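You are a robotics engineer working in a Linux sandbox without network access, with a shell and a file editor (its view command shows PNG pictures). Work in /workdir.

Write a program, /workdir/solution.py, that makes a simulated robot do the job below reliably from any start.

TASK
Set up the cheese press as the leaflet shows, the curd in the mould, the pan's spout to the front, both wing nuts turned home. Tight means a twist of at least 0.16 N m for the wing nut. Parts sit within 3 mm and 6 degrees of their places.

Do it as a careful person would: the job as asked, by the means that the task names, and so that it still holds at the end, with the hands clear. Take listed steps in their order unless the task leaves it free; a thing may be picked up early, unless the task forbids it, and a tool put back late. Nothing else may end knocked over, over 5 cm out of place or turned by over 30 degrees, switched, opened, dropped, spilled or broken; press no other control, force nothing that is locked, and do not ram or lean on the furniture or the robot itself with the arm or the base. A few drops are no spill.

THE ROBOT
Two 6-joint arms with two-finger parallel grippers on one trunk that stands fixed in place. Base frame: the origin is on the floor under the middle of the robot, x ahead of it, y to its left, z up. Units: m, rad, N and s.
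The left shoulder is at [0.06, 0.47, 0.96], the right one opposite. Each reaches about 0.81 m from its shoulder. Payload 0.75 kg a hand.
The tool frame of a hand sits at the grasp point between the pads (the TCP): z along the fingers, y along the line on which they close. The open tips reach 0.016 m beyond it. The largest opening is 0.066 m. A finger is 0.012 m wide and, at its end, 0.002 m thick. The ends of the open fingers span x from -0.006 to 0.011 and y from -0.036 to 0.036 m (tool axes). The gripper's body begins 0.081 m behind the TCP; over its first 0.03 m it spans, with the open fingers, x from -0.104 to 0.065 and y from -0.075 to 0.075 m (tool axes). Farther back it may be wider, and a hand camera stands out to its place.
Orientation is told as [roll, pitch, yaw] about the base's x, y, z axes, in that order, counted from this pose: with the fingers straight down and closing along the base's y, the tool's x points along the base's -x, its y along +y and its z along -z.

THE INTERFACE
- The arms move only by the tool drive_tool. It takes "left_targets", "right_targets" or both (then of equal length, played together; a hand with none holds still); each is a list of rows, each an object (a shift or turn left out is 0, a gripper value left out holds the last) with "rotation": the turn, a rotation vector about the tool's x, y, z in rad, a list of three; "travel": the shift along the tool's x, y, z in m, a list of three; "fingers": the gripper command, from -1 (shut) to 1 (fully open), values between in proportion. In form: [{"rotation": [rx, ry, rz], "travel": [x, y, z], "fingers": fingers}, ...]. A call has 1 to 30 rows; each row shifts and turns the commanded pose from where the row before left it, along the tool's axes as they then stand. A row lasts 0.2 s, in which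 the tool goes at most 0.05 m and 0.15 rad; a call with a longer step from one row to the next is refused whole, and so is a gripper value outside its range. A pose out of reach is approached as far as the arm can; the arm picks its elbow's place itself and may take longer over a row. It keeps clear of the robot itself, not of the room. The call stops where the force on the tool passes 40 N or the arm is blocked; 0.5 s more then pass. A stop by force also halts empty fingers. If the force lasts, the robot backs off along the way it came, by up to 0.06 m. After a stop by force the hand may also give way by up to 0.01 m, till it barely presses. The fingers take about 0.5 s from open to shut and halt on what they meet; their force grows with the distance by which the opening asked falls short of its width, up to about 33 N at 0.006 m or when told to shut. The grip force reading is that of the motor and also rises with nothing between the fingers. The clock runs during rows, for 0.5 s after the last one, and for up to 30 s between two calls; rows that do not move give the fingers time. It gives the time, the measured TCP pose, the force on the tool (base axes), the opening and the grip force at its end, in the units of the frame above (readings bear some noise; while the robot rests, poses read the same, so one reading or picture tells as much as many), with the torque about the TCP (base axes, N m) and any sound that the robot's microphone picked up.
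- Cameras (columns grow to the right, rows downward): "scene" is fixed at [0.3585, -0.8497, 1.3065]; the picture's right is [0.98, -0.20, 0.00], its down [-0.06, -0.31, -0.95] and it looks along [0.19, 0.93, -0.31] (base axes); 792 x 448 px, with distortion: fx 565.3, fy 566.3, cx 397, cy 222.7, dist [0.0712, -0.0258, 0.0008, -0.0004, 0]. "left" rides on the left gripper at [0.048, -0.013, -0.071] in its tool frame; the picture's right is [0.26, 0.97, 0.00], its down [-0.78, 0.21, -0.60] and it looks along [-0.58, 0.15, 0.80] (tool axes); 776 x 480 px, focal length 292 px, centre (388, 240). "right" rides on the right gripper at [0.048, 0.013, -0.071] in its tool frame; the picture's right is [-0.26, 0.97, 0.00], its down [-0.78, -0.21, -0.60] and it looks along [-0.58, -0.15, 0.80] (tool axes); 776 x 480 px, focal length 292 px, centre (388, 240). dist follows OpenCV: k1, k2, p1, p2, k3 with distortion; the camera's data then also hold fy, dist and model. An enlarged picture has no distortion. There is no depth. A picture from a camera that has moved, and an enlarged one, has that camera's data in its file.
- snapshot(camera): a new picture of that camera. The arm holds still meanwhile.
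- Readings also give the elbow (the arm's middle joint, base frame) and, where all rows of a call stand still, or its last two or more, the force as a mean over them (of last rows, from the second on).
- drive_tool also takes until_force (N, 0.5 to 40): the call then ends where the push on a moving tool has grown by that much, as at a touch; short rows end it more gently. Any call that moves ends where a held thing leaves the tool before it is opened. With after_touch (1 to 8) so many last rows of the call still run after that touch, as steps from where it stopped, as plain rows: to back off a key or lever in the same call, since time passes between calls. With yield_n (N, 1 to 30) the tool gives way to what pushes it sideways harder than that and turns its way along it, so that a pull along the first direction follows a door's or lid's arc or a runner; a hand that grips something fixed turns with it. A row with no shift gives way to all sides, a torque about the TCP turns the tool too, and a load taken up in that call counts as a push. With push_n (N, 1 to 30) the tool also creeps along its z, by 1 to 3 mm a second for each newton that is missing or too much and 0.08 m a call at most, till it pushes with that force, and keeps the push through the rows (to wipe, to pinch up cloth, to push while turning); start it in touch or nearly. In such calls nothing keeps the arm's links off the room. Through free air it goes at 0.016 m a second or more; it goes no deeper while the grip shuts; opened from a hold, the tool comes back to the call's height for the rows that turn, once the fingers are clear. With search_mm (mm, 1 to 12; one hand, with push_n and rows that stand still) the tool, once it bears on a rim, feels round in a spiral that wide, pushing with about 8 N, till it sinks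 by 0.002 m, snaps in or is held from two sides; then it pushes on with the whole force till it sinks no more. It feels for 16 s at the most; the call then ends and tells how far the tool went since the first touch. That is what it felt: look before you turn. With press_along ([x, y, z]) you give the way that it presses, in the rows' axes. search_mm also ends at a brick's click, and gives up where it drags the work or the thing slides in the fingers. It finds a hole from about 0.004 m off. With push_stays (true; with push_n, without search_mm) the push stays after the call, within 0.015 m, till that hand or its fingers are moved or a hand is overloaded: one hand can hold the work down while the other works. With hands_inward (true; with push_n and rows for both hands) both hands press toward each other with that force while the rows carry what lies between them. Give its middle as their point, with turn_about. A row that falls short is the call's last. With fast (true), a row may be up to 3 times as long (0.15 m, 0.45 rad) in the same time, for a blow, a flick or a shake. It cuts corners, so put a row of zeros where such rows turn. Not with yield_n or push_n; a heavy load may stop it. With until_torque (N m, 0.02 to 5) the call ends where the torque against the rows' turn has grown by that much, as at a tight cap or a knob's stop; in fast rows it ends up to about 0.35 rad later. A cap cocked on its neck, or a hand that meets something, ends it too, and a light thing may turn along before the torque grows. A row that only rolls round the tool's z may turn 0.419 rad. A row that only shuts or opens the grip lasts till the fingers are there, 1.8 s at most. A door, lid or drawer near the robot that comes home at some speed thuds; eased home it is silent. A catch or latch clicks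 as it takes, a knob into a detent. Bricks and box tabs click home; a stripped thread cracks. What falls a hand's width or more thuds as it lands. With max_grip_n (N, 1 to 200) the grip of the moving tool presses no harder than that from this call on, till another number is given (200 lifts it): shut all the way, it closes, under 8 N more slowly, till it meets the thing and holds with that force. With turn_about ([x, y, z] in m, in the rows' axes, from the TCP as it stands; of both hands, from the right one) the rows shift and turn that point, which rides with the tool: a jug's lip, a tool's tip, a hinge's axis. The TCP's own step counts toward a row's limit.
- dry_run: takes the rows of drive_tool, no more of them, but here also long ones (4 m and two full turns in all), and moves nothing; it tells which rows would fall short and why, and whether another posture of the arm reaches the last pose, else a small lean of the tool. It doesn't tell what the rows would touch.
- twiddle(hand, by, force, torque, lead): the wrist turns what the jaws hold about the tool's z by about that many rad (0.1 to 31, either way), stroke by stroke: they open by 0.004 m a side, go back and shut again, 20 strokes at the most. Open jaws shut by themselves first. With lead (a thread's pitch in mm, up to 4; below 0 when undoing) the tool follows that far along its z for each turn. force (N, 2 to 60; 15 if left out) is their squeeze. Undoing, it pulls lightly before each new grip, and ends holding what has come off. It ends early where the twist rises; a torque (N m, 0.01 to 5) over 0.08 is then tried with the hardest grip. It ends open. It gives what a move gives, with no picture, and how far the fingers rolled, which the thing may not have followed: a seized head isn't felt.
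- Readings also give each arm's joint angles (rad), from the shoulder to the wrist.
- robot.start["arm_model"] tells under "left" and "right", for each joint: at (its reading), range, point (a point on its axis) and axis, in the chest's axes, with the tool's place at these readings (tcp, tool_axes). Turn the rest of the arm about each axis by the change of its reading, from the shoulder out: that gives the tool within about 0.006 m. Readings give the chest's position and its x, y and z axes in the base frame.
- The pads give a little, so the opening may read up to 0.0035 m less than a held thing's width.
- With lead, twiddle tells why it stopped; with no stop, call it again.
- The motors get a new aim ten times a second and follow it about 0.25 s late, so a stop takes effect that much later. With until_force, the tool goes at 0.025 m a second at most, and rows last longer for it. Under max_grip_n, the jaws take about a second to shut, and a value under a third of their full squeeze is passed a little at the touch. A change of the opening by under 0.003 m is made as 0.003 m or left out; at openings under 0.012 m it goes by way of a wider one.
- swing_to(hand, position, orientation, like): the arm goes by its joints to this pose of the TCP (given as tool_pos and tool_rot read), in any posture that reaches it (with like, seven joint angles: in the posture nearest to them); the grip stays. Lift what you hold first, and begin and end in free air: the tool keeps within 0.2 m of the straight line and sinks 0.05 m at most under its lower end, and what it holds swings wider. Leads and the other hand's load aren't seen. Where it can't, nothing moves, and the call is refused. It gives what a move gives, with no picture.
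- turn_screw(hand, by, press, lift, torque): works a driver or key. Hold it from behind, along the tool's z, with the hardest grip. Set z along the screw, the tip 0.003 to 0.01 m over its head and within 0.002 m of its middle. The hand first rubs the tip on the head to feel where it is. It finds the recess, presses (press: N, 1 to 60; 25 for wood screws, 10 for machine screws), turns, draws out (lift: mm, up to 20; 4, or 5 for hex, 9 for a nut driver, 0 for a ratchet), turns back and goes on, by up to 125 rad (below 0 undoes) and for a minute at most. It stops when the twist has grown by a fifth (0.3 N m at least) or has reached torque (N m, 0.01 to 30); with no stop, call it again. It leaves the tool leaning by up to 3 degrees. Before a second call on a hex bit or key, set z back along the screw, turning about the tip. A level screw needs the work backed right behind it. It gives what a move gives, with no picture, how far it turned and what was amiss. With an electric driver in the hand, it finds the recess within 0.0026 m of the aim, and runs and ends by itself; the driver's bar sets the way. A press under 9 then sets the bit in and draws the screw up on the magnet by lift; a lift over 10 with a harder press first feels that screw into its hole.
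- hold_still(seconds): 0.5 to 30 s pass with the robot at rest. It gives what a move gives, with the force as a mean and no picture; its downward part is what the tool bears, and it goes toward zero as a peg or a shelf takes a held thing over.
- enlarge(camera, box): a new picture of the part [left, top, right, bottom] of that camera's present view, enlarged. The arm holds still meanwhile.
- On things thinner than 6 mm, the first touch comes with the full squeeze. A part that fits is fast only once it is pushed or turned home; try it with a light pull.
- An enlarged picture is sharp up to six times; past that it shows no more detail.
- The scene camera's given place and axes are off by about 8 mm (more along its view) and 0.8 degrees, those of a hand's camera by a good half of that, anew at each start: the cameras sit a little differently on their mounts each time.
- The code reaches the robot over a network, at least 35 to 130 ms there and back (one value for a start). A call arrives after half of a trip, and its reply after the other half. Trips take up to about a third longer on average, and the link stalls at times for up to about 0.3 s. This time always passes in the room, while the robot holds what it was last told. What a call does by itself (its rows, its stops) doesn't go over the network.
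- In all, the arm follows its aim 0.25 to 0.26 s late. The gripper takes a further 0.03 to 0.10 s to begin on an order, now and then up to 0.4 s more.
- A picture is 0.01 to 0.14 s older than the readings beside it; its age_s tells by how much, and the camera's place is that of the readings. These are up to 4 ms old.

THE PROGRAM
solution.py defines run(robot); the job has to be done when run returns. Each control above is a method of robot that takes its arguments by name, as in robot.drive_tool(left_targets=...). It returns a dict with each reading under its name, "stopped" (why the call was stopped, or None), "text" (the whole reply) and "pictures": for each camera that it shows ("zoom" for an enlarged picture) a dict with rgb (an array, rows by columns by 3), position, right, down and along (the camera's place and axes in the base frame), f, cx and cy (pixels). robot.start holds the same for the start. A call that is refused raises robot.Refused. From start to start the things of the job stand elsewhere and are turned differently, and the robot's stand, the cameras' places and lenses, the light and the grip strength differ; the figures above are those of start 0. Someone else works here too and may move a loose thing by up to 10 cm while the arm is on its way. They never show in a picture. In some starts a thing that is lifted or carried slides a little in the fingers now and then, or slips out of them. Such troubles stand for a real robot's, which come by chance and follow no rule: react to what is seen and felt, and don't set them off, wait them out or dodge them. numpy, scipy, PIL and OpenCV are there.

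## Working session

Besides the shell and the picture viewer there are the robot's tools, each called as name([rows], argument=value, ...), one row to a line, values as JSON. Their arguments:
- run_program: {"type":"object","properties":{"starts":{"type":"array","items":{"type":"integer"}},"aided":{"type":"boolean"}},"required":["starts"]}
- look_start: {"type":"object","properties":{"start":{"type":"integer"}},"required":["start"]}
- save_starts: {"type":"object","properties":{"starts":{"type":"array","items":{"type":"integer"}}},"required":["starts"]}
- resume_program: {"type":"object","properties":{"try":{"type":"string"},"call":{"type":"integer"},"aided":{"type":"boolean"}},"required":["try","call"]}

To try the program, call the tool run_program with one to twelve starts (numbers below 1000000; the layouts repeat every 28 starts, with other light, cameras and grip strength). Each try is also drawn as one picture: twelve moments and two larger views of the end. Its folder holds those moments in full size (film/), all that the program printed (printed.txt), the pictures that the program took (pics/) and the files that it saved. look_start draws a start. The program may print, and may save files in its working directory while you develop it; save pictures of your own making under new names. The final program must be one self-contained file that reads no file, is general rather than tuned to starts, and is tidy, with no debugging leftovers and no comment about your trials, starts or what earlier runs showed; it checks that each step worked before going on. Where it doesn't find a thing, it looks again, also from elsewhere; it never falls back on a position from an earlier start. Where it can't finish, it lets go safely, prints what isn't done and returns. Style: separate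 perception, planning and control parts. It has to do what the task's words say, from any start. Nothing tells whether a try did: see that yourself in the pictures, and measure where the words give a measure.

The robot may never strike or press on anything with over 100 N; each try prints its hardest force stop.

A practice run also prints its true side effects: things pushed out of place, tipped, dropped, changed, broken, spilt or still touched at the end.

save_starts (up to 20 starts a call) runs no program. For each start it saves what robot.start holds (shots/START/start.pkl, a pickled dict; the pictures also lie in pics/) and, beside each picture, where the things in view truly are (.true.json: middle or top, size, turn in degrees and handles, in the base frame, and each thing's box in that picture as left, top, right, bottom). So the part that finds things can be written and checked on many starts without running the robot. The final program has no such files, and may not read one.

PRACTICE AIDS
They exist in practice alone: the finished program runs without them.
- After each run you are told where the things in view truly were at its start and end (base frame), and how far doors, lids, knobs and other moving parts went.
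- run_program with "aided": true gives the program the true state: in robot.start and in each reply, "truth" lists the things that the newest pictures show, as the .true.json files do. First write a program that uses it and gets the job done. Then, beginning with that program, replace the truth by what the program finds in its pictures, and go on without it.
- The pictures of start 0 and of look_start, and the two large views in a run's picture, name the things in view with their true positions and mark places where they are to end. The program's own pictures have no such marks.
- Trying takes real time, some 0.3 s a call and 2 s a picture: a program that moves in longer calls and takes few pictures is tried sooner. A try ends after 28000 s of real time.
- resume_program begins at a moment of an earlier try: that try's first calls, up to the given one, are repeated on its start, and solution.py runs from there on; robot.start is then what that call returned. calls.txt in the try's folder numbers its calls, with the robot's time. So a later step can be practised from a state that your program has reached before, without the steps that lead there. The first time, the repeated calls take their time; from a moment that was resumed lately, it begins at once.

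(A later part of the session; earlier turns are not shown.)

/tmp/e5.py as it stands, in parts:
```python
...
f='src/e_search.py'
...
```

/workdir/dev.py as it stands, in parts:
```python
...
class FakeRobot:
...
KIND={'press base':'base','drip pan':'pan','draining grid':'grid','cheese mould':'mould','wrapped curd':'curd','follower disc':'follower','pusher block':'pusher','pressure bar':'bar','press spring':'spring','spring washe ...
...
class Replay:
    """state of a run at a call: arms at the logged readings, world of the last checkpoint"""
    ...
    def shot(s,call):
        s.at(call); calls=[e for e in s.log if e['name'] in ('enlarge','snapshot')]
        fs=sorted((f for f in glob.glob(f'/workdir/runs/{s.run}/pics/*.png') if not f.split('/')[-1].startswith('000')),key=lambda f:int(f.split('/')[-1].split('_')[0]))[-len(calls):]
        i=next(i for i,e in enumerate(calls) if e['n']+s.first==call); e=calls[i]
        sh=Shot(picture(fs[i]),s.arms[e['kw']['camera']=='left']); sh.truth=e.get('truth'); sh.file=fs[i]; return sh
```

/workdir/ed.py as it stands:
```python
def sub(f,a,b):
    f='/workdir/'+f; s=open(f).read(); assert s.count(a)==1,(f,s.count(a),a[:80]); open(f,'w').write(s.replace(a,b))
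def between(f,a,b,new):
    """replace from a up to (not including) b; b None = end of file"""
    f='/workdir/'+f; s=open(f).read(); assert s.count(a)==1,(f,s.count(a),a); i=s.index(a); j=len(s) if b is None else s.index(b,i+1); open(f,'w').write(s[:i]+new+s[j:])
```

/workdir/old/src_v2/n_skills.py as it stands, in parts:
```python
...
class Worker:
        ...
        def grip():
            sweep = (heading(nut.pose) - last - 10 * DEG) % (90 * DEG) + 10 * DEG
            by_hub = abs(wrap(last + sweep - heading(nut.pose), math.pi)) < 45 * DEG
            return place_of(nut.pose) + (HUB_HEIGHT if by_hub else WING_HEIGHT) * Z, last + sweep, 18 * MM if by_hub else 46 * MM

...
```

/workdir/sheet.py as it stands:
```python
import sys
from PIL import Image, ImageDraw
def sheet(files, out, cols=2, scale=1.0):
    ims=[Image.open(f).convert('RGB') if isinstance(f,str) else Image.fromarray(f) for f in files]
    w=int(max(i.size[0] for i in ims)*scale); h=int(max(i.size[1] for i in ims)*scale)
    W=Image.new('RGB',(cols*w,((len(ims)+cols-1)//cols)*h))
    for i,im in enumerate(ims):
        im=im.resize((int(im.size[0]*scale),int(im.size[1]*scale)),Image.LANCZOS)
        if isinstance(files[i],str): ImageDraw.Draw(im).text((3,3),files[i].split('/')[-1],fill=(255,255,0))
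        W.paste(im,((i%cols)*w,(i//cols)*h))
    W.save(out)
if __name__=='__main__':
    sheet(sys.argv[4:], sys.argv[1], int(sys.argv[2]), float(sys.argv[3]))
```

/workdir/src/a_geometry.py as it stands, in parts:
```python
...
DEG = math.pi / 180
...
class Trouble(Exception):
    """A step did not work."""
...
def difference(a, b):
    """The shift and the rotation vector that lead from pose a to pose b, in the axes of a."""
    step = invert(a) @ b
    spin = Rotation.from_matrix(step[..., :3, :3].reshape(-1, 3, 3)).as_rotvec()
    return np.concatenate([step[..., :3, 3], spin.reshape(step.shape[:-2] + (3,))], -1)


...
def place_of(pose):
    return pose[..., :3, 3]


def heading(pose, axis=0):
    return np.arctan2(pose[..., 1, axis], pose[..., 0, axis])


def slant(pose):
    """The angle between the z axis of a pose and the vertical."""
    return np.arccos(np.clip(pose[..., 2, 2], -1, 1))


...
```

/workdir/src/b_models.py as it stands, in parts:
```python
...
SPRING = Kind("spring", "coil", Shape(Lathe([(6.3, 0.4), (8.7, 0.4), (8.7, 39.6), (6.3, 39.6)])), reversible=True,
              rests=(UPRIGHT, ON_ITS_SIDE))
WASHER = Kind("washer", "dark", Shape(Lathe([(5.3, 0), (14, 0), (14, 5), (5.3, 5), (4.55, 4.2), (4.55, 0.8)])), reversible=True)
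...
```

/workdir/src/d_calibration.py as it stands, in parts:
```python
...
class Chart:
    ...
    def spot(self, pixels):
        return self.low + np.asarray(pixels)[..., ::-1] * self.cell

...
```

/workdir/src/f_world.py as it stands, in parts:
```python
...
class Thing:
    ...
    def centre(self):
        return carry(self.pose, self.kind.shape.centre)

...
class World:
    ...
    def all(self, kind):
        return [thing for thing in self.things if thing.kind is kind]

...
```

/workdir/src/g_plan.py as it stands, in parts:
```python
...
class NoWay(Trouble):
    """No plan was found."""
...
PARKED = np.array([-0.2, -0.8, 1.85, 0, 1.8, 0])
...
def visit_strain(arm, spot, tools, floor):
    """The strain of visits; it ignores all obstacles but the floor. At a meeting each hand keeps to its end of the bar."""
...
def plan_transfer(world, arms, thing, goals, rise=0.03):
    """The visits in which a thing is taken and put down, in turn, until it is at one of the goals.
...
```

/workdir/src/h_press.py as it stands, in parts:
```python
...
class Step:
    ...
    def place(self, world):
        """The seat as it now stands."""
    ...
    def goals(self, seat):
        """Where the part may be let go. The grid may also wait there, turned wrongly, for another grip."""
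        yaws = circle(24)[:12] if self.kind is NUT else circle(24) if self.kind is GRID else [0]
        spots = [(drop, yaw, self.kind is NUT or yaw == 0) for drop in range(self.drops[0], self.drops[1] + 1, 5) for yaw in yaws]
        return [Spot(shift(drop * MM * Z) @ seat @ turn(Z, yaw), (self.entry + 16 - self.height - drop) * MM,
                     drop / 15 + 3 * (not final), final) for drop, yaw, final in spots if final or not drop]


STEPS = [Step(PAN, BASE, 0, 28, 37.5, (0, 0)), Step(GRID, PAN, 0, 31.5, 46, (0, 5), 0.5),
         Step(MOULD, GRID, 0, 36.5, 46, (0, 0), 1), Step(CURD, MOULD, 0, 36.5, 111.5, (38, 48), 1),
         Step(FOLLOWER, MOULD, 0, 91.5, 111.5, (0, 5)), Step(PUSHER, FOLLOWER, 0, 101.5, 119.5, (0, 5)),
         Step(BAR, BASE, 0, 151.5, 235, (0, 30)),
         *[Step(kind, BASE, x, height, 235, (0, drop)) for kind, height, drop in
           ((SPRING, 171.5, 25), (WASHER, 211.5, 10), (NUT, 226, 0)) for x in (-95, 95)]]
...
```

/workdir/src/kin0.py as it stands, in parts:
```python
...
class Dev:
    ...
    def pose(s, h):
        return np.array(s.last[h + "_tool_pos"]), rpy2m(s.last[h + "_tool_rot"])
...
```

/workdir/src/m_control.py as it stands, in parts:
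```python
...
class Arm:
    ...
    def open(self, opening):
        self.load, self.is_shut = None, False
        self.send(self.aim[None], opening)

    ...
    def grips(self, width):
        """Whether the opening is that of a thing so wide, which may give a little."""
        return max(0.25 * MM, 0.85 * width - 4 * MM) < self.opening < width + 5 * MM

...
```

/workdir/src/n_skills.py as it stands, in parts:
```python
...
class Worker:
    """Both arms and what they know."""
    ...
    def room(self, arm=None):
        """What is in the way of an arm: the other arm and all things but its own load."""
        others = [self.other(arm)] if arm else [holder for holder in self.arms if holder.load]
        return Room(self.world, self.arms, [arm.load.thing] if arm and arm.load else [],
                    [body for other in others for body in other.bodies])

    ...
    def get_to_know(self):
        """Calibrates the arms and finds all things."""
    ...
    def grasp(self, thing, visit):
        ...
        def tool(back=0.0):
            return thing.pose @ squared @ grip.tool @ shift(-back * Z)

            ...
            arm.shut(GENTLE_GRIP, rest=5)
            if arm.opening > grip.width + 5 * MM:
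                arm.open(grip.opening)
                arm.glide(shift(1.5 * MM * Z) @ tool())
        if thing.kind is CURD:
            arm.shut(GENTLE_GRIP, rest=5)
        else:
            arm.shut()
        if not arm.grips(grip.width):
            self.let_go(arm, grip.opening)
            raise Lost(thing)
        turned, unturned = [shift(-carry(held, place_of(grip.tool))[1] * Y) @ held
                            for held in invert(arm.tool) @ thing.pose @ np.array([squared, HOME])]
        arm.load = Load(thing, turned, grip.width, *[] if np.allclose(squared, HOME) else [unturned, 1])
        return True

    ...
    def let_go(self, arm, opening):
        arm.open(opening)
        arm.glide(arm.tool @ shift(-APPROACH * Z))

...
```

```bash
cd /workdir && cat > t117.py <<'E'
import os; os.environ['OMP_NUM_THREADS']='1'; os.environ['OPENBLAS_NUM_THREADS']='1'
exec(open('dev.py').read()); cv2.setNumThreads(1)
for run in sys.argv[1:]:
    t0=time.time(); s=int(run.split('start')[1]); w=Worker(FakeRobot(s)); R=Replay(run,200); R.arms=w.arms
    ns=[e['n'] for e in R.log if e['name']=='snapshot'][:16]
    TT=[t for e in R.log[:60] for t in e.get('truth') or [] if t['name'] in KIND]
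    n=[0]
    def lr():
        n[0]+=1
        if n[0]>1: raise Trouble('second look round')
        return [R.shot(k) for k in ns]
    def la(*a): print('  (close look)',end=''); raise NoWay('')
    w.look_round=lr; w.look_at=la
    for a in w.arms: a.swing=lambda q: None
    try: w.get_to_know()
    except Trouble as e: print('TROUBLE',e)
    print(run,len(w.world.things),[(t.kind.name,round(min([norm(t.centre[:2]-u['centre'][:2]) for u in TT if KIND[u['name']]==t.kind.name]+[1])*1e3)) for t in w.world.things],'%.0fs'%(time.time()-t0),flush=True)
E
ls runs | grep 035; (timeout 400 python3 t117.py 035_start47 > /tmp/a.txt 2>&1 &); timeout 400 python3 t117.py 035_start44; sleep 5; cat /tmp/a.txt
```

```text
035_start28
035_start30
035_start33
035_start35
035_start37
035_start41
035_start42
035_start44
035_start47
035_start52
  (close look)035_start44 16 [('board', 1), ('board', 3), ('base', 2), ('grid', 4), ('follower', 5), ('pan', 4), ('curd', 4), ('bar', 1), ('mould', 3), ('nut', 1), ('nut', 0), ('pusher', 0), ('washer', 1), ('washer', 1), ('spring', 0), ('spring', 1)] 63s
  (close look)035_start47 16 [('board', 7), ('board', 5), ('base', 5), ('grid', 5), ('follower', 4), ('pan', 5), ('curd', 4), ('bar', 8), ('mould', 4), ('nut', 8), ('nut', 7), ('pusher', 7), ('washer', 7), ('washer', 7), ('spring', 7), ('spring', 7)] 65s
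```

```bash
cd /workdir && sed -n 312,337p src/n_skills.py >/dev/null; grep -n "def find_again" -A22 src/n_skills.py; cat src/o_insertion.py
```

```text
118:    def find_again(self, thing):
119-        """Looks for a loose thing near its last place, then everywhere; for the tall press only from high above."""
120-        world = self.world
121-        if thing.kind is BASE:
122-            if search_press(world, Survey(self.look_round(), world.height)):
123-                return
124-        else:
125-            for near in (thing.centre, None):
126-                shots = self.look_round() if near is None else self.look_over(near)
127-                found = self.find(world.without(thing), thing.kind, Survey(shots, world.height), near, ALL_FLOORS)
128-                if found:
129-                    thing.pose = found.pose
130-                    return
131-        raise Trouble(f"the {thing.kind.name} is nowhere to be seen")
132-
133-    def find_front(self):
134-        """Turns the base's frame so that its lettered side is toward -y."""
135-        base, scores = self.world.base, {}
136-        for side in sorted((-1, 1), key=lambda side: side * base.pose[0, 1]):
137-            face = carry(base.pose, [(x, side * 0.081, 0.014) for x in np.linspace(-0.1, 0.1, 9)])
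138-            with contextlib.suppress(NoWay):
139-                shot = self.look_at(np.r_[face, face + 0.03 * Z], side * base.pose[:3, 1] + 0.8 * Z, 0.2)
140-                if not measure_press(self.world, [shot], doubt(4, 1, 0, 2), 8):


class Insertion:
    """Lines a held part up with its guide, lowers it and lets it go. Heights count from the part's seat."""

    def __init__(self, worker, step, visit):
        self.worker, self.world, self.step, self.visit = worker, worker.world, step, visit
        self.arm, self.load, self.part = visit.arm, visit.arm.load, visit.arm.load.thing
        spot = invert(step.place(self.world)) @ visit.spot.pose
        self.release, self.entry = place_of(spot)[2], (step.entry - step.height) * MM
        self.above = self.entry + 16 * MM
        self.on_seat = shift(-self.release * Z) @ spot @ visit.grip.tool @ self.load.pose
        self.planned, self.sightings = self.load.pose, []

    def wanted(self, height):
        return self.step.place(self.world) @ shift(height * Z) @ self.on_seat

    def tool_at(self, height):
        return self.wanted(height) @ invert(self.load.pose)

    def off_by(self, height):
        return self.part.corners - carry(self.wanted(height), self.part.kind.shape.corners)

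    def has_slid(self):
        """Whether the part is held so differently that the hand's place has to be planned anew."""
        change = difference(invert(self.planned), invert(self.load.pose))
        return norm(change[:3]) > 5 * MM or norm(change[3:]) > 8 * DEG

    def look(self, points):
        """Measures the held part; returns a picture of some points, in which the part hides what lies behind it."""
        self.part.pose = self.arm.tool @ self.load.pose
        shot = self.arm.close_up(np.r_[self.part.corners, points])
        self.worker.check_load(self.arm, shot)
        return shot.behind(self.part.body)

    def approach(self):
        """Measures the press from two places, as one picture tells distances poorly, and takes the part over its guide."""
        world, worker, arm = self.world, self.worker, self.arm
        scene, pitches, self.sightings = self.step.landmarks(world), [0], []
        if self.step.on_rod:
            scene = np.r_[scene, *[part.corners[::1 + len(part.corners) // 6] for part in world.stack]]
            pitches = np.array([-40, -20, 0, 20]) * DEG
        for posture in plan_sightings(worker.room(arm), arm, self.tool_at(self.above), scene, pitches):
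            worker.travel(arm, posture)
            self.sightings.append(self.look(scene))
        if not measure_press(world, self.sightings, doubt(1.5, 0.7, 0, 0.8), 8):
            raise Lost(world.base)
        if not self.has_slid():
            worker.travel(arm, arm.posture(self.tool_at(self.above)))

    def sight_guide(self):
        """Measures the guide, above all its place across the view from where the hand now is."""
        world, step, marks = self.world, self.step, self.step.landmarks(self.world)
        shots = [shot for shot in [*self.sightings, self.look(marks)] if shot.shows(marks).mean() > 0.3]
        if shots and step.guide is not BASE:
            measure_thing(world, shots[-2:], world.part(step.guide), doubt(0.7, 0.5, 0, 0), 2)
        elif shots:
            measure_press(world, [*self.sightings, shots[-1]], doubt(1, 0.5, 0, 0.5), 3)
            if step.x:
                measure_rod_end(world, shots[-1], step.x * MM)

    def line_up(self, aside):
        for _ in range(3):
            self.arm.settle(shift(aside) @ self.tool_at(self.entry + (7 if self.part.kind is SPRING else 4) * MM))
            self.sight_guide()
            if norm((self.off_by(self.entry) - aside).mean(0)[:2]) < 0.8 * MM:
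                break

    def is_down(self, height):
        off, kind = self.off_by(height), self.part.kind
        return ((off[:, 2].max() if kind is BAR else off[:, 2].mean()) < 4.5 * MM
                and norm(off.mean(0)[:2]) < (9 if kind is SPRING else 7) * MM)

    def is_threaded(self):
        """Whether the bar has both rods in its holes. It is then never lifted, as it could jam and take the press along."""
        return self.part.kind is BAR and self.is_down(self.entry - 8 * MM)

    def sinks(self, height, speed, aside=0 * Z):
        if self.off_by(height)[:, 2].max() > MM:
            self.arm.glide(shift(aside) @ self.tool_at(height if height > MM else -0.5 * MM), speed)
            self.worker.check_load(self.arm)
        return self.is_down(height)

    def feels_way(self, height):
        self.arm.feel_down()
        self.worker.check_load(self.arm)
        return self.is_down(height)

    def slide_down(self):
        """Takes the threaded bar down in short steps, which keep it level."""
        for _ in range(5):
            height = max(self.off_by(0)[:, 2].mean() - 0.025, self.release)
            if not self.sinks(height, 0.03) and self.off_by(height)[:, 2].mean() > 8 * MM:
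                self.feels_way(height)
            if height == self.release:
                break

    def goes_in(self, aside):
        """Lowers the part onto its guide; if it bears on a rod's end, the hand feels round for the hole.

        A part that leaves the fingers on the way counts as let go.
        """
        depth = max(self.entry - (9 if self.part.kind is BAR else 11) * MM, self.release)
        try:
            if not self.is_threaded():
                self.line_up(aside)
                if not (self.sinks(depth, 0.02, aside) or self.step.on_rod and not self.has_slid() and self.feels_way(depth)):
                    return False
            if self.part.kind is not BAR:
                return self.sinks(self.release, 0.04)
            self.slide_down()
            return True
        except Trouble:
            self.part.pose = self.arm.tool @ self.load.pose
            return self.is_threaded() or not self.arm.grips(self.load.width)

    def draw_out(self):
        if self.part.kind is BAR:
            with contextlib.suppress(Trouble):
                self.arm.glide(self.tool_at(self.off_by(0)[:, 2].max()), 0.02)
                self.part.pose = self.arm.tool @ self.load.pose
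        self.arm.glide(shift(max(0, self.above - self.off_by(0)[:, 2].min()) * Z) @ self.arm.tool, 0.04)

    def lower(self):
        """Tries the guide's middle twice, then places round it; false if the part has slid in the fingers.

        Feeling round on a rod in vain may drag the press along, so it is then measured anew.
        """
        if self.is_threaded():
            return self.goes_in(0 * Z)
        for attempt, bearing in enumerate(CHANCE.uniform(0, 2 * math.pi) + 2 * math.pi / 3 * np.arange(5)):
            if attempt == 0 or self.step.on_rod:
                self.approach()
            if self.has_slid():
                return False
            if self.goes_in((3.5 if self.step.on_rod else 1.5) * MM * turn(Z, bearing)[:3, 0] * (attempt > 1)):
                return True
            self.draw_out()
            if self.has_slid():
                return False
            if attempt == 1 and self.part.kind is SPRING:
                break
        self.worker.set_aside(self.part)
        raise Trouble(f"the {self.part.kind.name} does not go in")

    def sits_right(self, seat):
        """The bar rocks on the pusher, so the height of what it carries is left open."""
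        off, kind = difference(seat, self.part.pose), self.part.kind
        return (norm(off[:2]) < (8 if kind is CURD else 4.5) * MM and norm(off[3:5]) < (8 if self.step.on_rod else 5) * DEG
                and abs(off[2]) < (13 if kind in (SPRING, WASHER) else 4.5) * MM)

    def check_seat(self):
        """Looks at the part that was let go, and in case of doubt also from elsewhere."""
        part, seat = self.part, self.wanted(0)
        scene = np.r_[part.corners, part.corners + min(self.entry, 0.025) * Z]
        for sides in ((), (-0.6, 0.6)):
            shots = [self.worker.look_at(scene, np.array([-0.5, side, 1]), 0.16) for side in sides]
            part.pose = seat
            seen = measure_on_guide(self.world, shots or [self.arm.close_up(scene, 1.3)], part, self.entry)
            if seen and self.sits_right(seat):
                part.pose = seat @ nudge(difference(seat, part.pose) * [1, 1, 0, 0, 0, 1])
                if self.visit.spot.final:
                    self.world.seated[self.step] = part
                return
        raise Trouble(f"the {part.kind.name} does not sit right") if seen else Lost(part)

    def run(self):
        """Seats the part, unless it has slid in the fingers."""
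        if self.lower():
            self.part.pose = self.wanted(0)
            self.worker.let_go(self.arm, self.visit.grip.opening)
            self.check_seat()
```

```bash
cd /workdir && sed -n 215,400p src/g_plan.py
```

```text
    if best is None:
        raise NoWay("no place to look from")
    return best


def plan_side_step(room, arm, tool, opening):
    """A free posture beside a tool pose, from which a second picture tells distances; None if there is none."""
    here, *beside = arm.posture(tool @ shift(np.outer([0, -0.05, 0.05, -0.035, 0.035], Y)))
    limit = max(1, 1.1 * room.crowding(arm, here, travel_probe(opening)))
    return next((posture for posture in beside if np.isfinite(strain_along(np.array([here, posture])))
                 and room.crowding(arm, posture, travel_probe(opening)) < limit), None)


# ---- Grips ------------------------------------------------------------------------------

FINGER_PLAY, GENTLE_GRIP = 14 * MM, 5
APPROACH = 45 * MM
LEANS, BACKHANDED = np.arange(-110, 111, 10) * DEG, np.array([-150, -135, -120, 120, 135, 150]) * DEG
STEEP = LEANS[abs(LEANS) < 1.1]


@dataclass
class Grip:
    """The tool's pose in the frame of a thing, how wide the thing is there, and whether the thing is already held so."""
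    tool: np.ndarray
    width: float
    cost: float = 0.0
    held: bool = False

    @property
    def opening(self):
        return round(min(self.width + FINGER_PLAY, FULL_OPENING), 3)


def pinches(x, y, z, width, depth, azimuth=0.0, leans=LEANS, cost=0.0):
    """Grips with level jaws on a point of a thing, the finger tips reaching some depth past it."""
    points = np.stack(np.broadcast_arrays(x, y, z + 0 * leans), 1) * MM
    tools = shift(points) @ leaning(azimuth, leans) @ shift(depth * MM * Z - FINGER_TIP)
    return [Grip(tool, width * MM, cost + 0.2 * lean ** 2) for tool, lean in zip(tools, leans)]


def wall_pinches(radius, z, width, depth, bearings, cost=0.0):
    return [grip for bearing in bearings for side in (-1, 1) for grip in pinches(
        radius * math.cos(bearing), radius * math.sin(bearing), z, width, depth, bearing + side * math.pi / 2, STEEP, cost)]


GRIPS = {
    PAN: wall_pinches(58.2, 14, 3.6, 5, np.arange(-45, 226, 15) * DEG),
    GRID: wall_pinches(51, 25, 4, 5, [0]) + pinches(51, 0, 24, 20, 7, cost=1) + pinches(51, 0, 24, 20, 7, math.pi, cost=1)
    + wall_pinches(42.9, 5.2 + 5 * abs(np.sin(STEEP)), 4.3, 0, circle(12)[1:], cost=12),
    MOULD: wall_pinches(38, 69, 3.3, 6, [0]),
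    CURD: pinches(0, 0, 47, 60, 5),
    FOLLOWER: pinches(0, 0, 22, 18, 5),
    PUSHER: pinches(0, 0, 38, 36, 6) + pinches(0, 0, 57, 12, 3, cost=1) + pinches(0, 0, 28, 36, 6, leans=BACKHANDED),
    BAR: [grip for x in (-30, 0, 30) for grip in pinches(x, 0, 14, 36, 6, cost=abs(x) / 40)],
    SPRING: pinches(0, 0, 20, 17.4, 5) + pinches(0, 0, 30, 17.4, 5, cost=0.2),
    WASHER: pinches(0, 0, 3, 28, 4) + pinches(0, 0, 0.7 + 5 * abs(np.sin(LEANS)) + 7 * np.cos(LEANS), 28, 7, cost=1),
    NUT: pinches(0, 0, 18.5, 46, 4, math.pi / 2) + pinches(0, 0, 18.5, 46, 2, math.pi / 2, cost=1)
    + pinches(0, 0, 18.5, 46, 4, math.pi / 2, BACKHANDED)
    + [Grip(invert(ON_ITS_SIDE) @ grip.tool, grip.width, 4) for grip in pinches(0, -7, 5, 14, 1, leans=STEEP)],
}


@functools.cache
def symmetries(kind):
    turns = turn(Z, circle(round(2 * math.pi / kind.period) if kind.period else 24))
    flipped = shift(kind.shape.centre) @ UPSIDE_DOWN @ shift(-kind.shape.centre)
    return np.concatenate([turns, turns @ flipped]) if kind.reversible else turns


@functools.cache
def grips_for(kind):
    """The grips in which the open hand stays out of the thing itself, and the camera far enough off to see past it."""
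    eyes = place_of(np.array([*CAMERA_MOUNT.values()]))
    return [grip for grip in GRIPS[kind] if kind.shape.distance(carry(grip.tool, eyes)).min() > 30 * MM
            and kind.shape.distance(carry(grip.tool, hand_probe(grip.opening).points)).min() > -0.5 * MM]


# ---- Carrying a thing to its place, if need be by way of the counter and the other hand ----

@dataclass(eq=False)
class Spot:
    """Where a thing is taken or let go, how far it travels up from there, and the cost of using the place.

    A spot with a giver lies in the air: there that arm hands the thing to the other.
    """
    pose: np.ndarray
    rise: float = 0.03
    cost: float = 0.0
    final: bool = False
    giver: "Arm" = None


@dataclass
class Visit:
    """A hand at a spot, with its grip as seen in the spot's frame."""
    arm: "Arm"
    spot: Spot
    grip: Grip
    cost: float


def visit_tools(spot, tools, steps=1):
    """The poses of a visit: the empty hand moves along its fingers, the loaded one straight up or down."""
    shares = np.linspace(0, 1, steps + 1)[:, None]
    tools = tools[..., None, :, :]
    return np.concatenate([tools @ shift(-APPROACH * shares[:0:-1] * Z), shift(spot.rise * shares * Z) @ tools], -3)


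def visit_strain(arm, spot, tools, floor):
    """The strain of visits; it ignores all obstacles but the floor. At a meeting each hand keeps to its end of the bar."""
    costs = np.full(tools.shape[:-2], np.inf)
    likely = (abs(tools[..., 2, 1]) < 0.4) & (tools[..., 2, 2] < 0.4)
    likely &= norm(place_of(tools) - WRIST_TO_TCP * tools[..., :3, 2] - arm.shoulder, axis=-1) < 0.6
    likely[likely] = carry(tools[likely], HAND_CORNERS)[..., 2].min(-1) > floor
    if spot.giver:
        outward = spot.pose[:3, 0] * np.sign(spot.pose[1, 0] * arm.shoulder[1])
        likely &= (place_of(tools) - place_of(spot.pose)) @ outward > 0.022
        gaps = ((carry(tools[likely], HAND_CORNERS) - place_of(spot.pose)) @ outward).min(-1)
        likely[likely] = gaps > (-0.005 if arm is spot.giver else 0.028)
    if likely.any():
        costs[likely] = strain_along(arm.posture(visit_tools(spot, tools[likely])))
    return costs


def best_visit(room, arm, spot, kind, grip):
    """The best of the alike grips that a thing's symmetry offers at a spot, or None.

    A hold cannot be chosen any more, so it may do with less room, and its finger tips may touch down first.
    """
    variants = symmetries(kind) @ grip.tool
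    costs = visit_strain(arm, spot, spot.pose @ variants, room.world.height)
    steps, best = 2 + int(spot.rise / 0.025), None
    pose, limit = (shift(2.5 * MM * Z) @ spot.pose, 1.5) if grip.held else (spot.pose, 1.0)
    for index in np.argsort(costs)[:np.isfinite(costs).sum()]:
        if best and best.cost < costs[index] + 0.7:
            break
        postures = arm.posture(visit_tools(spot, pose @ variants[index], steps))
        crowding = room.crowding(arm, postures[:steps + 1], hand_probe(grip.opening)).max()
        if crowding < limit:
            crowding = max(crowding, room.crowding(arm, postures[steps:], hand_probe(grip.width)).max())
        cost = costs[index] + 2 * ramp(crowding, 0.4, limit)
        if cost < (best.cost if best else np.inf):
            best = Visit(arm, spot, Grip(variants[index], grip.width), cost)
    return best


def starting_spots(thing, rise):
    """Where a thing lies, and poses a little turned from that, into which the closing jaws would push it."""
    kind, spots = thing.kind, [Spot(thing.pose, rise)]
    axes = {BAR: 12 * thing.pose[:3, 0], NUT: 12 * thing.pose[:3, 2], GRID: 22 * Z, PUSHER: 20 * Z, SPRING: 20 * Z}
    if kind in axes:
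        pivot = shift(carry(thing.pose @ GRIPS[kind][len(LEANS) // 2].tool, FINGER_TIP - 5 * MM * Z))
        spots += [Spot(pivot @ turn(axes[kind], way * DEG) @ invert(pivot) @ thing.pose, rise, 2) for way in (-1, 1)]
    return spots


def stagings(world, thing, keep_out=(), rests=None):
    """Free and level places on and between the boards where a thing can be put down, most of them where both arms get."""
    kind, spots = thing.kind, []
    others = Room(world, [], [thing, *world.all(BOARD)], keep_out)
    skin = CHANCE.permutation(kind.shape.skin(kind.shape.radius / 5))[:60]
    farthest = np.max([board.corners[:, :2].max(0) for board in world.all(BOARD)], 0)
    for rest in rests or kind.rests:
        count = 8000 if kind.shape.radius > 0.05 else 2500
        poses = turn(Z, CHANCE.uniform(0, 2 * math.pi, count)) @ rest @ shift(-kind.shape.centre)
        poses[:, 0, 3] += world.front + CHANCE.uniform(0.02, CHANCE.choice([0.2, 0.42], count))
        poses[:, 1, 3] += CHANCE.normal(0, CHANCE.choice([0.1, 0.4], count))
        centres = carry(poses, kind.shape.centre)
        stand = centres[:, None] + (carry(poses, skin) - centres[:, None]) * (0.4 if kind is BAR else 1)
        stand += 6 * MM * unit((stand - centres[:, None]) * [1, 1, 0])
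        grounds = world.ground(stand.reshape(-1, 3)).reshape(count, -1)
        poses[:, 2, 3] += grounds[:, 0] - carry(poses[0], kind.shape.corners)[:, 2].min()
        margins = (stand[..., :2] - [world.front, world.side]).min((1, 2))
        chosen = (np.ptp(grounds, axis=1) < MM) & (margins > 0.012) & (centres[:, :2] < farthest).all(1)
        poses, margins = poses[chosen], margins[chosen]
        points = carry(poses, skin)
        level = world.ground(points.reshape(-1, 3)).reshape(len(poses), -1).max(1) < points[..., 2].min(1) + MM
        costs = ramp(others.distance(points, floor=False).min(1), 0.04, 0.012) + ramp(margins, 0.06, 0.012)
        costs += 2 * (rest is ON_ITS_SIDE and not kind.period)
        usable = level & np.isfinite(costs)
        spots += [Spot(pose, cost=cost) for pose, cost in zip(poses[usable], costs[usable])][:500]
    return [spots[index] for index in CHANCE.permutation(len(spots))]


def meeting_places(world, arms, thing):
```

```bash
cd /workdir && sed -n 400,485p src/g_plan.py; grep -n "class World" -A32 src/f_world.py
```

```text
def meeting_places(world, arms, thing):
    """Where else a thing can go from hand to hand: the long bar in the air, a small thing on top of the seated bar."""
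    if thing.kind is not BAR:
        along, yaw = combinations([-0.05, -0.027, 0.027, 0.05], circle(12)[:6 if thing.kind.period else 1])
        poses = world.base.pose @ shift(np.outer(along, X) + BAR_TOP * Z) @ turn(Z, yaw)
        return [Spot(pose, cost=3) for pose in poses if any(part.kind is BAR for part in world.press)]
    ahead, aside, up, yaw = combinations([-0.08, -0.02, 0.04, 0.08, 0.13], [-0.12, -0.06, 0, 0.06, 0.12],
                                         [0.07, 0.14, 0.22, 0.29], np.array([70, 90, 110]) * DEG)
    poses = shift(np.stack([world.front + ahead, aside, world.height + up], 1)) @ turn(Z, yaw)
    gaps = Room(world, arms, [thing]).distance(carry(poses, thing.kind.shape.skin(0.012))).min(1)
    costs = 1 + 3 * up + ramp(gaps, 0.05, 0.025) + 15 * (ahead < 0)
    return [Spot(pose, cost=cost, giver=arm) for pose, cost in zip(poses, costs) if np.isfinite(cost) for arm in arms]


LEG_COST = 4.0


def plan_transfer(world, arms, thing, goals, rise=0.03):
    """The visits in which a thing is taken and put down, in turn, until it is at one of the goals.

    If an arm already holds the thing, the first visit is the one in which it is put down.
    """
    room, kind = Room(world, arms, [thing]), thing.kind
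    holder = next((arm for arm in arms if arm.load), None)
    grips = grips_for(kind) + ([Grip(invert(holder.load.pose), holder.load.width, np.inf, True)] if holder else [])
    variants = symmetries(kind) @ np.array([grip.tool for grip in grips])[:, None]
    hands = list(itertools.product(arms, grips))
    fees, sides = LEG_COST + np.array([grip.cost for _, grip in hands]), np.arange(len(hands)) // len(grips)

    starts = [] if holder else starting_spots(thing, rise)

    def solve(stops):
        """The nodes are the outset, the spots, the hands with each grip, and the end."""
        spots = [None, *starts, *stops]
        first_hand, end = len(spots), len(spots) + len(hands)
        visit = functools.cache(lambda spot, hand: best_visit(
            room, hands[hand - first_hand][0], spots[spot], kind, hands[hand - first_hand][1]))
        strains = np.array([np.concatenate([visit_strain(arm, spot, spot.pose @ variants, world.height).min(1)
                                            for arm in arms]) for spot in spots[1:]]) + 0.3
        spot_costs, finals = np.array([spot.cost for spot in spots[1:]]), np.array([spot.final for spot in spots[1:]])
        givers = np.array([arms.index(spot.giver) if spot.giver else -1 for spot in spots[1:]])
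        at, by = np.nonzero(np.isfinite(strains))
        no_taking, no_putting = finals[at] | (givers[at] == sides[by]), (at < len(starts)) | (givers[at] == 1 - sides[by])
        links = [(1 + at, first_hand + by, np.where(no_taking, np.inf, strains[at, by] + fees[by])),
                 (first_hand + by, 1 + at, np.where(no_putting, np.inf, strains[at, by] + spot_costs[at])),
                 *[([1 + index], [end], [0]) for index in np.flatnonzero(finals)],
                 *[([0], [1 + index], [spot.cost]) for index, spot in enumerate(starts)]]
        if holder:
            links.append(([0], [first_hand + (arms.index(holder) + 1) * len(grips) - 1], [0]))

        def true_cost(a, b):
            if a == 0 or b == end:
                return spots[b].cost if b < first_hand else 0
            found = visit(min(a, b), max(a, b))
            return found.cost + (fees[b - first_hand] if a < b else spots[b].cost) if found else np.inf

        route, cost = cheapest_route(*joined(links), true_cost)
        return route and [visit(*sorted(link)) for link in itertools.pairwise(route[1:-1])], cost

    visits, cost = solve(goals)
    if cost > (1 if holder else 2) * LEG_COST + 3:
        spots, meetings = stagings(world, thing), meeting_places(world, arms, thing)
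        visits, cost = solve(goals + meetings + spots[:len(spots) * 8 // max(8, len(grips))])
        if not visits:
            visits, cost = solve(goals + meetings + spots)
    if not visits:
        raise NoWay(f"no way to bring the {kind.name} to its place")
    return visits


def plan_sightings(room, arm, tool, points, pitches):
    """Two postures round a tool pose from which the camera sees some points past the fingers and their load."""
    bearing, away, up, pitch = combinations(circle(12), [0.025, 0.05, 0.09, 0.16], [0.005, 0.03, 0.07], pitches)
    offsets = turn(Z, bearing)[:, :3, 0] * away[:, None] + np.outer(up, Z)
    postures = np.r_[[arm.posture(tool)], arm.posture(shift(offsets) @ tool @ turn(Y, pitch))]
    postures = postures[np.isfinite(strain(postures)) & (abs(postures - postures[0]).max(1) < 1)]
    crowding = room.crowding(arm, postures, travel_probe(arm.opening, arm.load))
    costs, sights = strain(postures) + 2 * ramp(crowding, 0.45, max(0.9, 1.01 * crowding[0])), []
    for index, place in enumerate(tool_pose(arm.shoulder, postures)):
        view = blank_view(place @ arm.mount)
        hiding = [(fingers_shape(arm.opening), place), (arm.load.thing.kind.shape, place @ arm.load.pose)]
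        costs[index] += 8 * norm(place_of(place) - place_of(tool)) - 6 * math.sqrt(view.shows(points, hiding).mean())
        sights.append(unit(points.mean(0) - view.eye))
    first = costs.argmin()
    second = (costs - 4 * norm(np.array(sights) - sights[first], axis=1).clip(0, 0.45)).argmin()
    return sorted(postures[[first, second]], key=lambda posture: norm(posture - arm.q))
36:class World:
37-    """The counter, the things on it and the backdrop: the leaflet and whatever else stands behind the work."""
38-    BACKDROP_SLOPE = 0.4
39-
40-    def __init__(self, height):
41-        self.height, self.things, self.fixtures = height, [], []
42-        self.seated = {}
43-        self.front, self.side = None, None
44-        self.chart, self.backdrop = None, None
45-
46-    def all(self, kind):
47-        return [thing for thing in self.things if thing.kind is kind]
48-
49-    @property
50-    def base(self):
51-        return self.all(BASE)[0]
52-
53-    @property
54-    def press(self):
55-        return [self.base, *self.seated.values()]
56-
57-    @property
58-    def stack(self):
59-        """The parts of the press that stay put: the bar rocks on the pusher, with all that it carries."""
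60-        return [*self.all(BASE), *[part for step, part in self.seated.items() if not step.on_rod]]
61-
62-    def part(self, kind):
63-        return next(part for part in self.press if part.kind is kind)
64-
65-    def move_press(self, pose):
66-        """Takes the parts that are seated along with the base."""
67-        for part in self.seated.values():
68-            part.pose = levelled(pose) @ invert(self.base.pose) @ part.pose
```

```bash
cd /workdir && python3 - <<'E'
from ed import *
sub('src/f_world.py',"        self.seated = {}\n","        self.seated, self.missed_grips = {}, []\n")
sub('src/g_plan.py',"""    costs = visit_strain(arm, spot, spot.pose @ variants, room.world.height)
    steps""","""    costs = visit_strain(arm, spot, spot.pose @ variants, room.world.height)
    for missed in room.world.missed_grips:
        gaps = difference(missed, spot.pose @ variants)
        costs += 3 * (norm(gaps[:, :3], axis=1) < 0.012) * (norm(gaps[:, 3:], axis=1) < 25 * DEG)
    steps""")
sub('src/n_skills.py',"""        if not arm.grips(grip.width):
            self.let_go(arm, grip.opening)
""","""        if not arm.grips(grip.width):
            self.world.missed_grips.append(tool())
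            self.let_go(arm, grip.opening)
""")
E
grep -n "def difference" -A8 src/a_geometry.py; grep -n "def without" -A6 src/f_world.py
cat > t118.py <<'E'
import os; os.environ['OMP_NUM_THREADS']='1'; os.environ['OPENBLAS_NUM_THREADS']='1'
exec(open('dev.py').read()); cv2.setNumThreads(1)
run=sys.argv[1]; n=max(int(f.split('_')[-1][:-4]) for f in glob.glob(f'/workdir/runs/{run}/state_*.pkl'))
for n in sorted(int(f.split('_')[-1][:-4]) for f in glob.glob(f'/workdir/runs/{run}/state_*.pkl'))[::-1]:
    R=Replay(run,n); W=R.world
    if sum(t.kind is WASHER for t in W.press)==0 and sum(t.kind is SPRING for t in W.press)==2: break
for a in R.arms: a.reading=PARKED*a.mirror
step=next(s for s in STEPS if s.kind is WASHER); th=W.all(WASHER)[0]
for k in range(2):
    t0=time.time(); V=plan_transfer(W,R.arms,th,step.goals(step.place(W)))
    print(n,[(v.arm.side,(place_of(v.spot.pose)*1e3).round(),round(180-slant(v.spot.pose@v.grip.tool)/DEG),round(heading(v.spot.pose@v.grip.tool,1)/DEG),round(float(v.cost),1)) for v in V],'%.0fs'%(time.time()-t0),flush=True)
    W.missed_grips.append(V[0].spot.pose@V[0].grip.tool)
E
(timeout 200 python3 t118.py 035_start28 > /tmp/a.txt 2>&1 &) ; timeout 200 python3 t118.py 035_start37; cat /tmp/a.txt
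```

```text
71:def difference(a, b):
72-    """The shift and the rotation vector that lead from pose a to pose b, in the axes of a."""
73-    step = invert(a) @ b
74-    spin = Rotation.from_matrix(step[..., :3, :3].reshape(-1, 3, 3)).as_rotvec()
75-    return np.concatenate([step[..., :3, 3], spin.reshape(step.shape[:-2] + (3,))], -1)
76-
77-
78-def carry(pose, points):
79-    """Takes points from the frame of a pose to the frame in which the pose is given."""
77:    def without(self, thing):
78-        world = copy.copy(self)
79-        world.things = [other for other in self.things if other is not thing]
80-        return world
81-
82-    def bodies(self, without=()):
83-        return [thing.body for thing in self.things if thing not in without] + self.fixtures
395 [('right', array([ 438., -186.,  936.]), 30, 120, 0.1), ('right', array([302.,  16., 916.]), 30, -176, 1.2), ('left', array([302.,  16., 916.]), 40, 64, 1.2), ('left', array([ 508.,  175., 1127.]), 40, 52, 0.0)] 35s
395 [('right', array([ 438., -186.,  936.]), 30, 90, 0.0), ('right', array([309.,  14., 916.]), 30, -177, 1.2), ('left', array([309.,  14., 916.]), 40, 63, 1.3), ('left', array([ 508.,  175., 1127.]), 40, 52, 0.0)] 33s
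397 [('right', array([ 555., -282.,  934.]), 30, 105, 0.0), ('right', array([436.,  -7., 915.]), 30, 85, 1.8), ('left', array([436.,  -7., 915.]), 40, 85, 1.3), ('left', array([ 500.,  251., 1126.]), 40, 67, 0.1)] 7s
397 [('right', array([ 555., -282.,  934.]), 20, 135, 0.7), ('right', array([455., -55., 925.]), 20, 139, 1.4), ('left', array([455., -55., 925.]), 40, -116, 1.7), ('left', array([ 500.,  251., 1126.]), 40, -158, 0.2)] 7s
```

```bash
cd /workdir && rm -rf old/src_036 && cp -r src old/src_036 && python3 mk.py full; du -sh runs | tail -1
```

```text
3096 lines
6.8G	runs
```

```bash
cd /workdir && ls runs | grep -E '^03[0-5]' | tr '\n' ' '
```

```text
030_start0 031_start0 032_start0 032_start1 032_start10 032_start11 032_start2 032_start3 032_start4 032_start5 032_start6 032_start7 032_start8 032_start9 033_start12 033_start13 033_start14 033_start15 033_start16 033_start17 033_start18 033_start19 033_start20 033_start21 033_start22 033_start23 034_start12 034_start13 034_start14 034_start15 034_start16 034_start17 034_start18 034_start19 034_start20 034_start21 035_start28 035_start30 035_start33 035_start35 035_start37 035_start41 035_start42 035_start44 035_start47 035_start52 
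```

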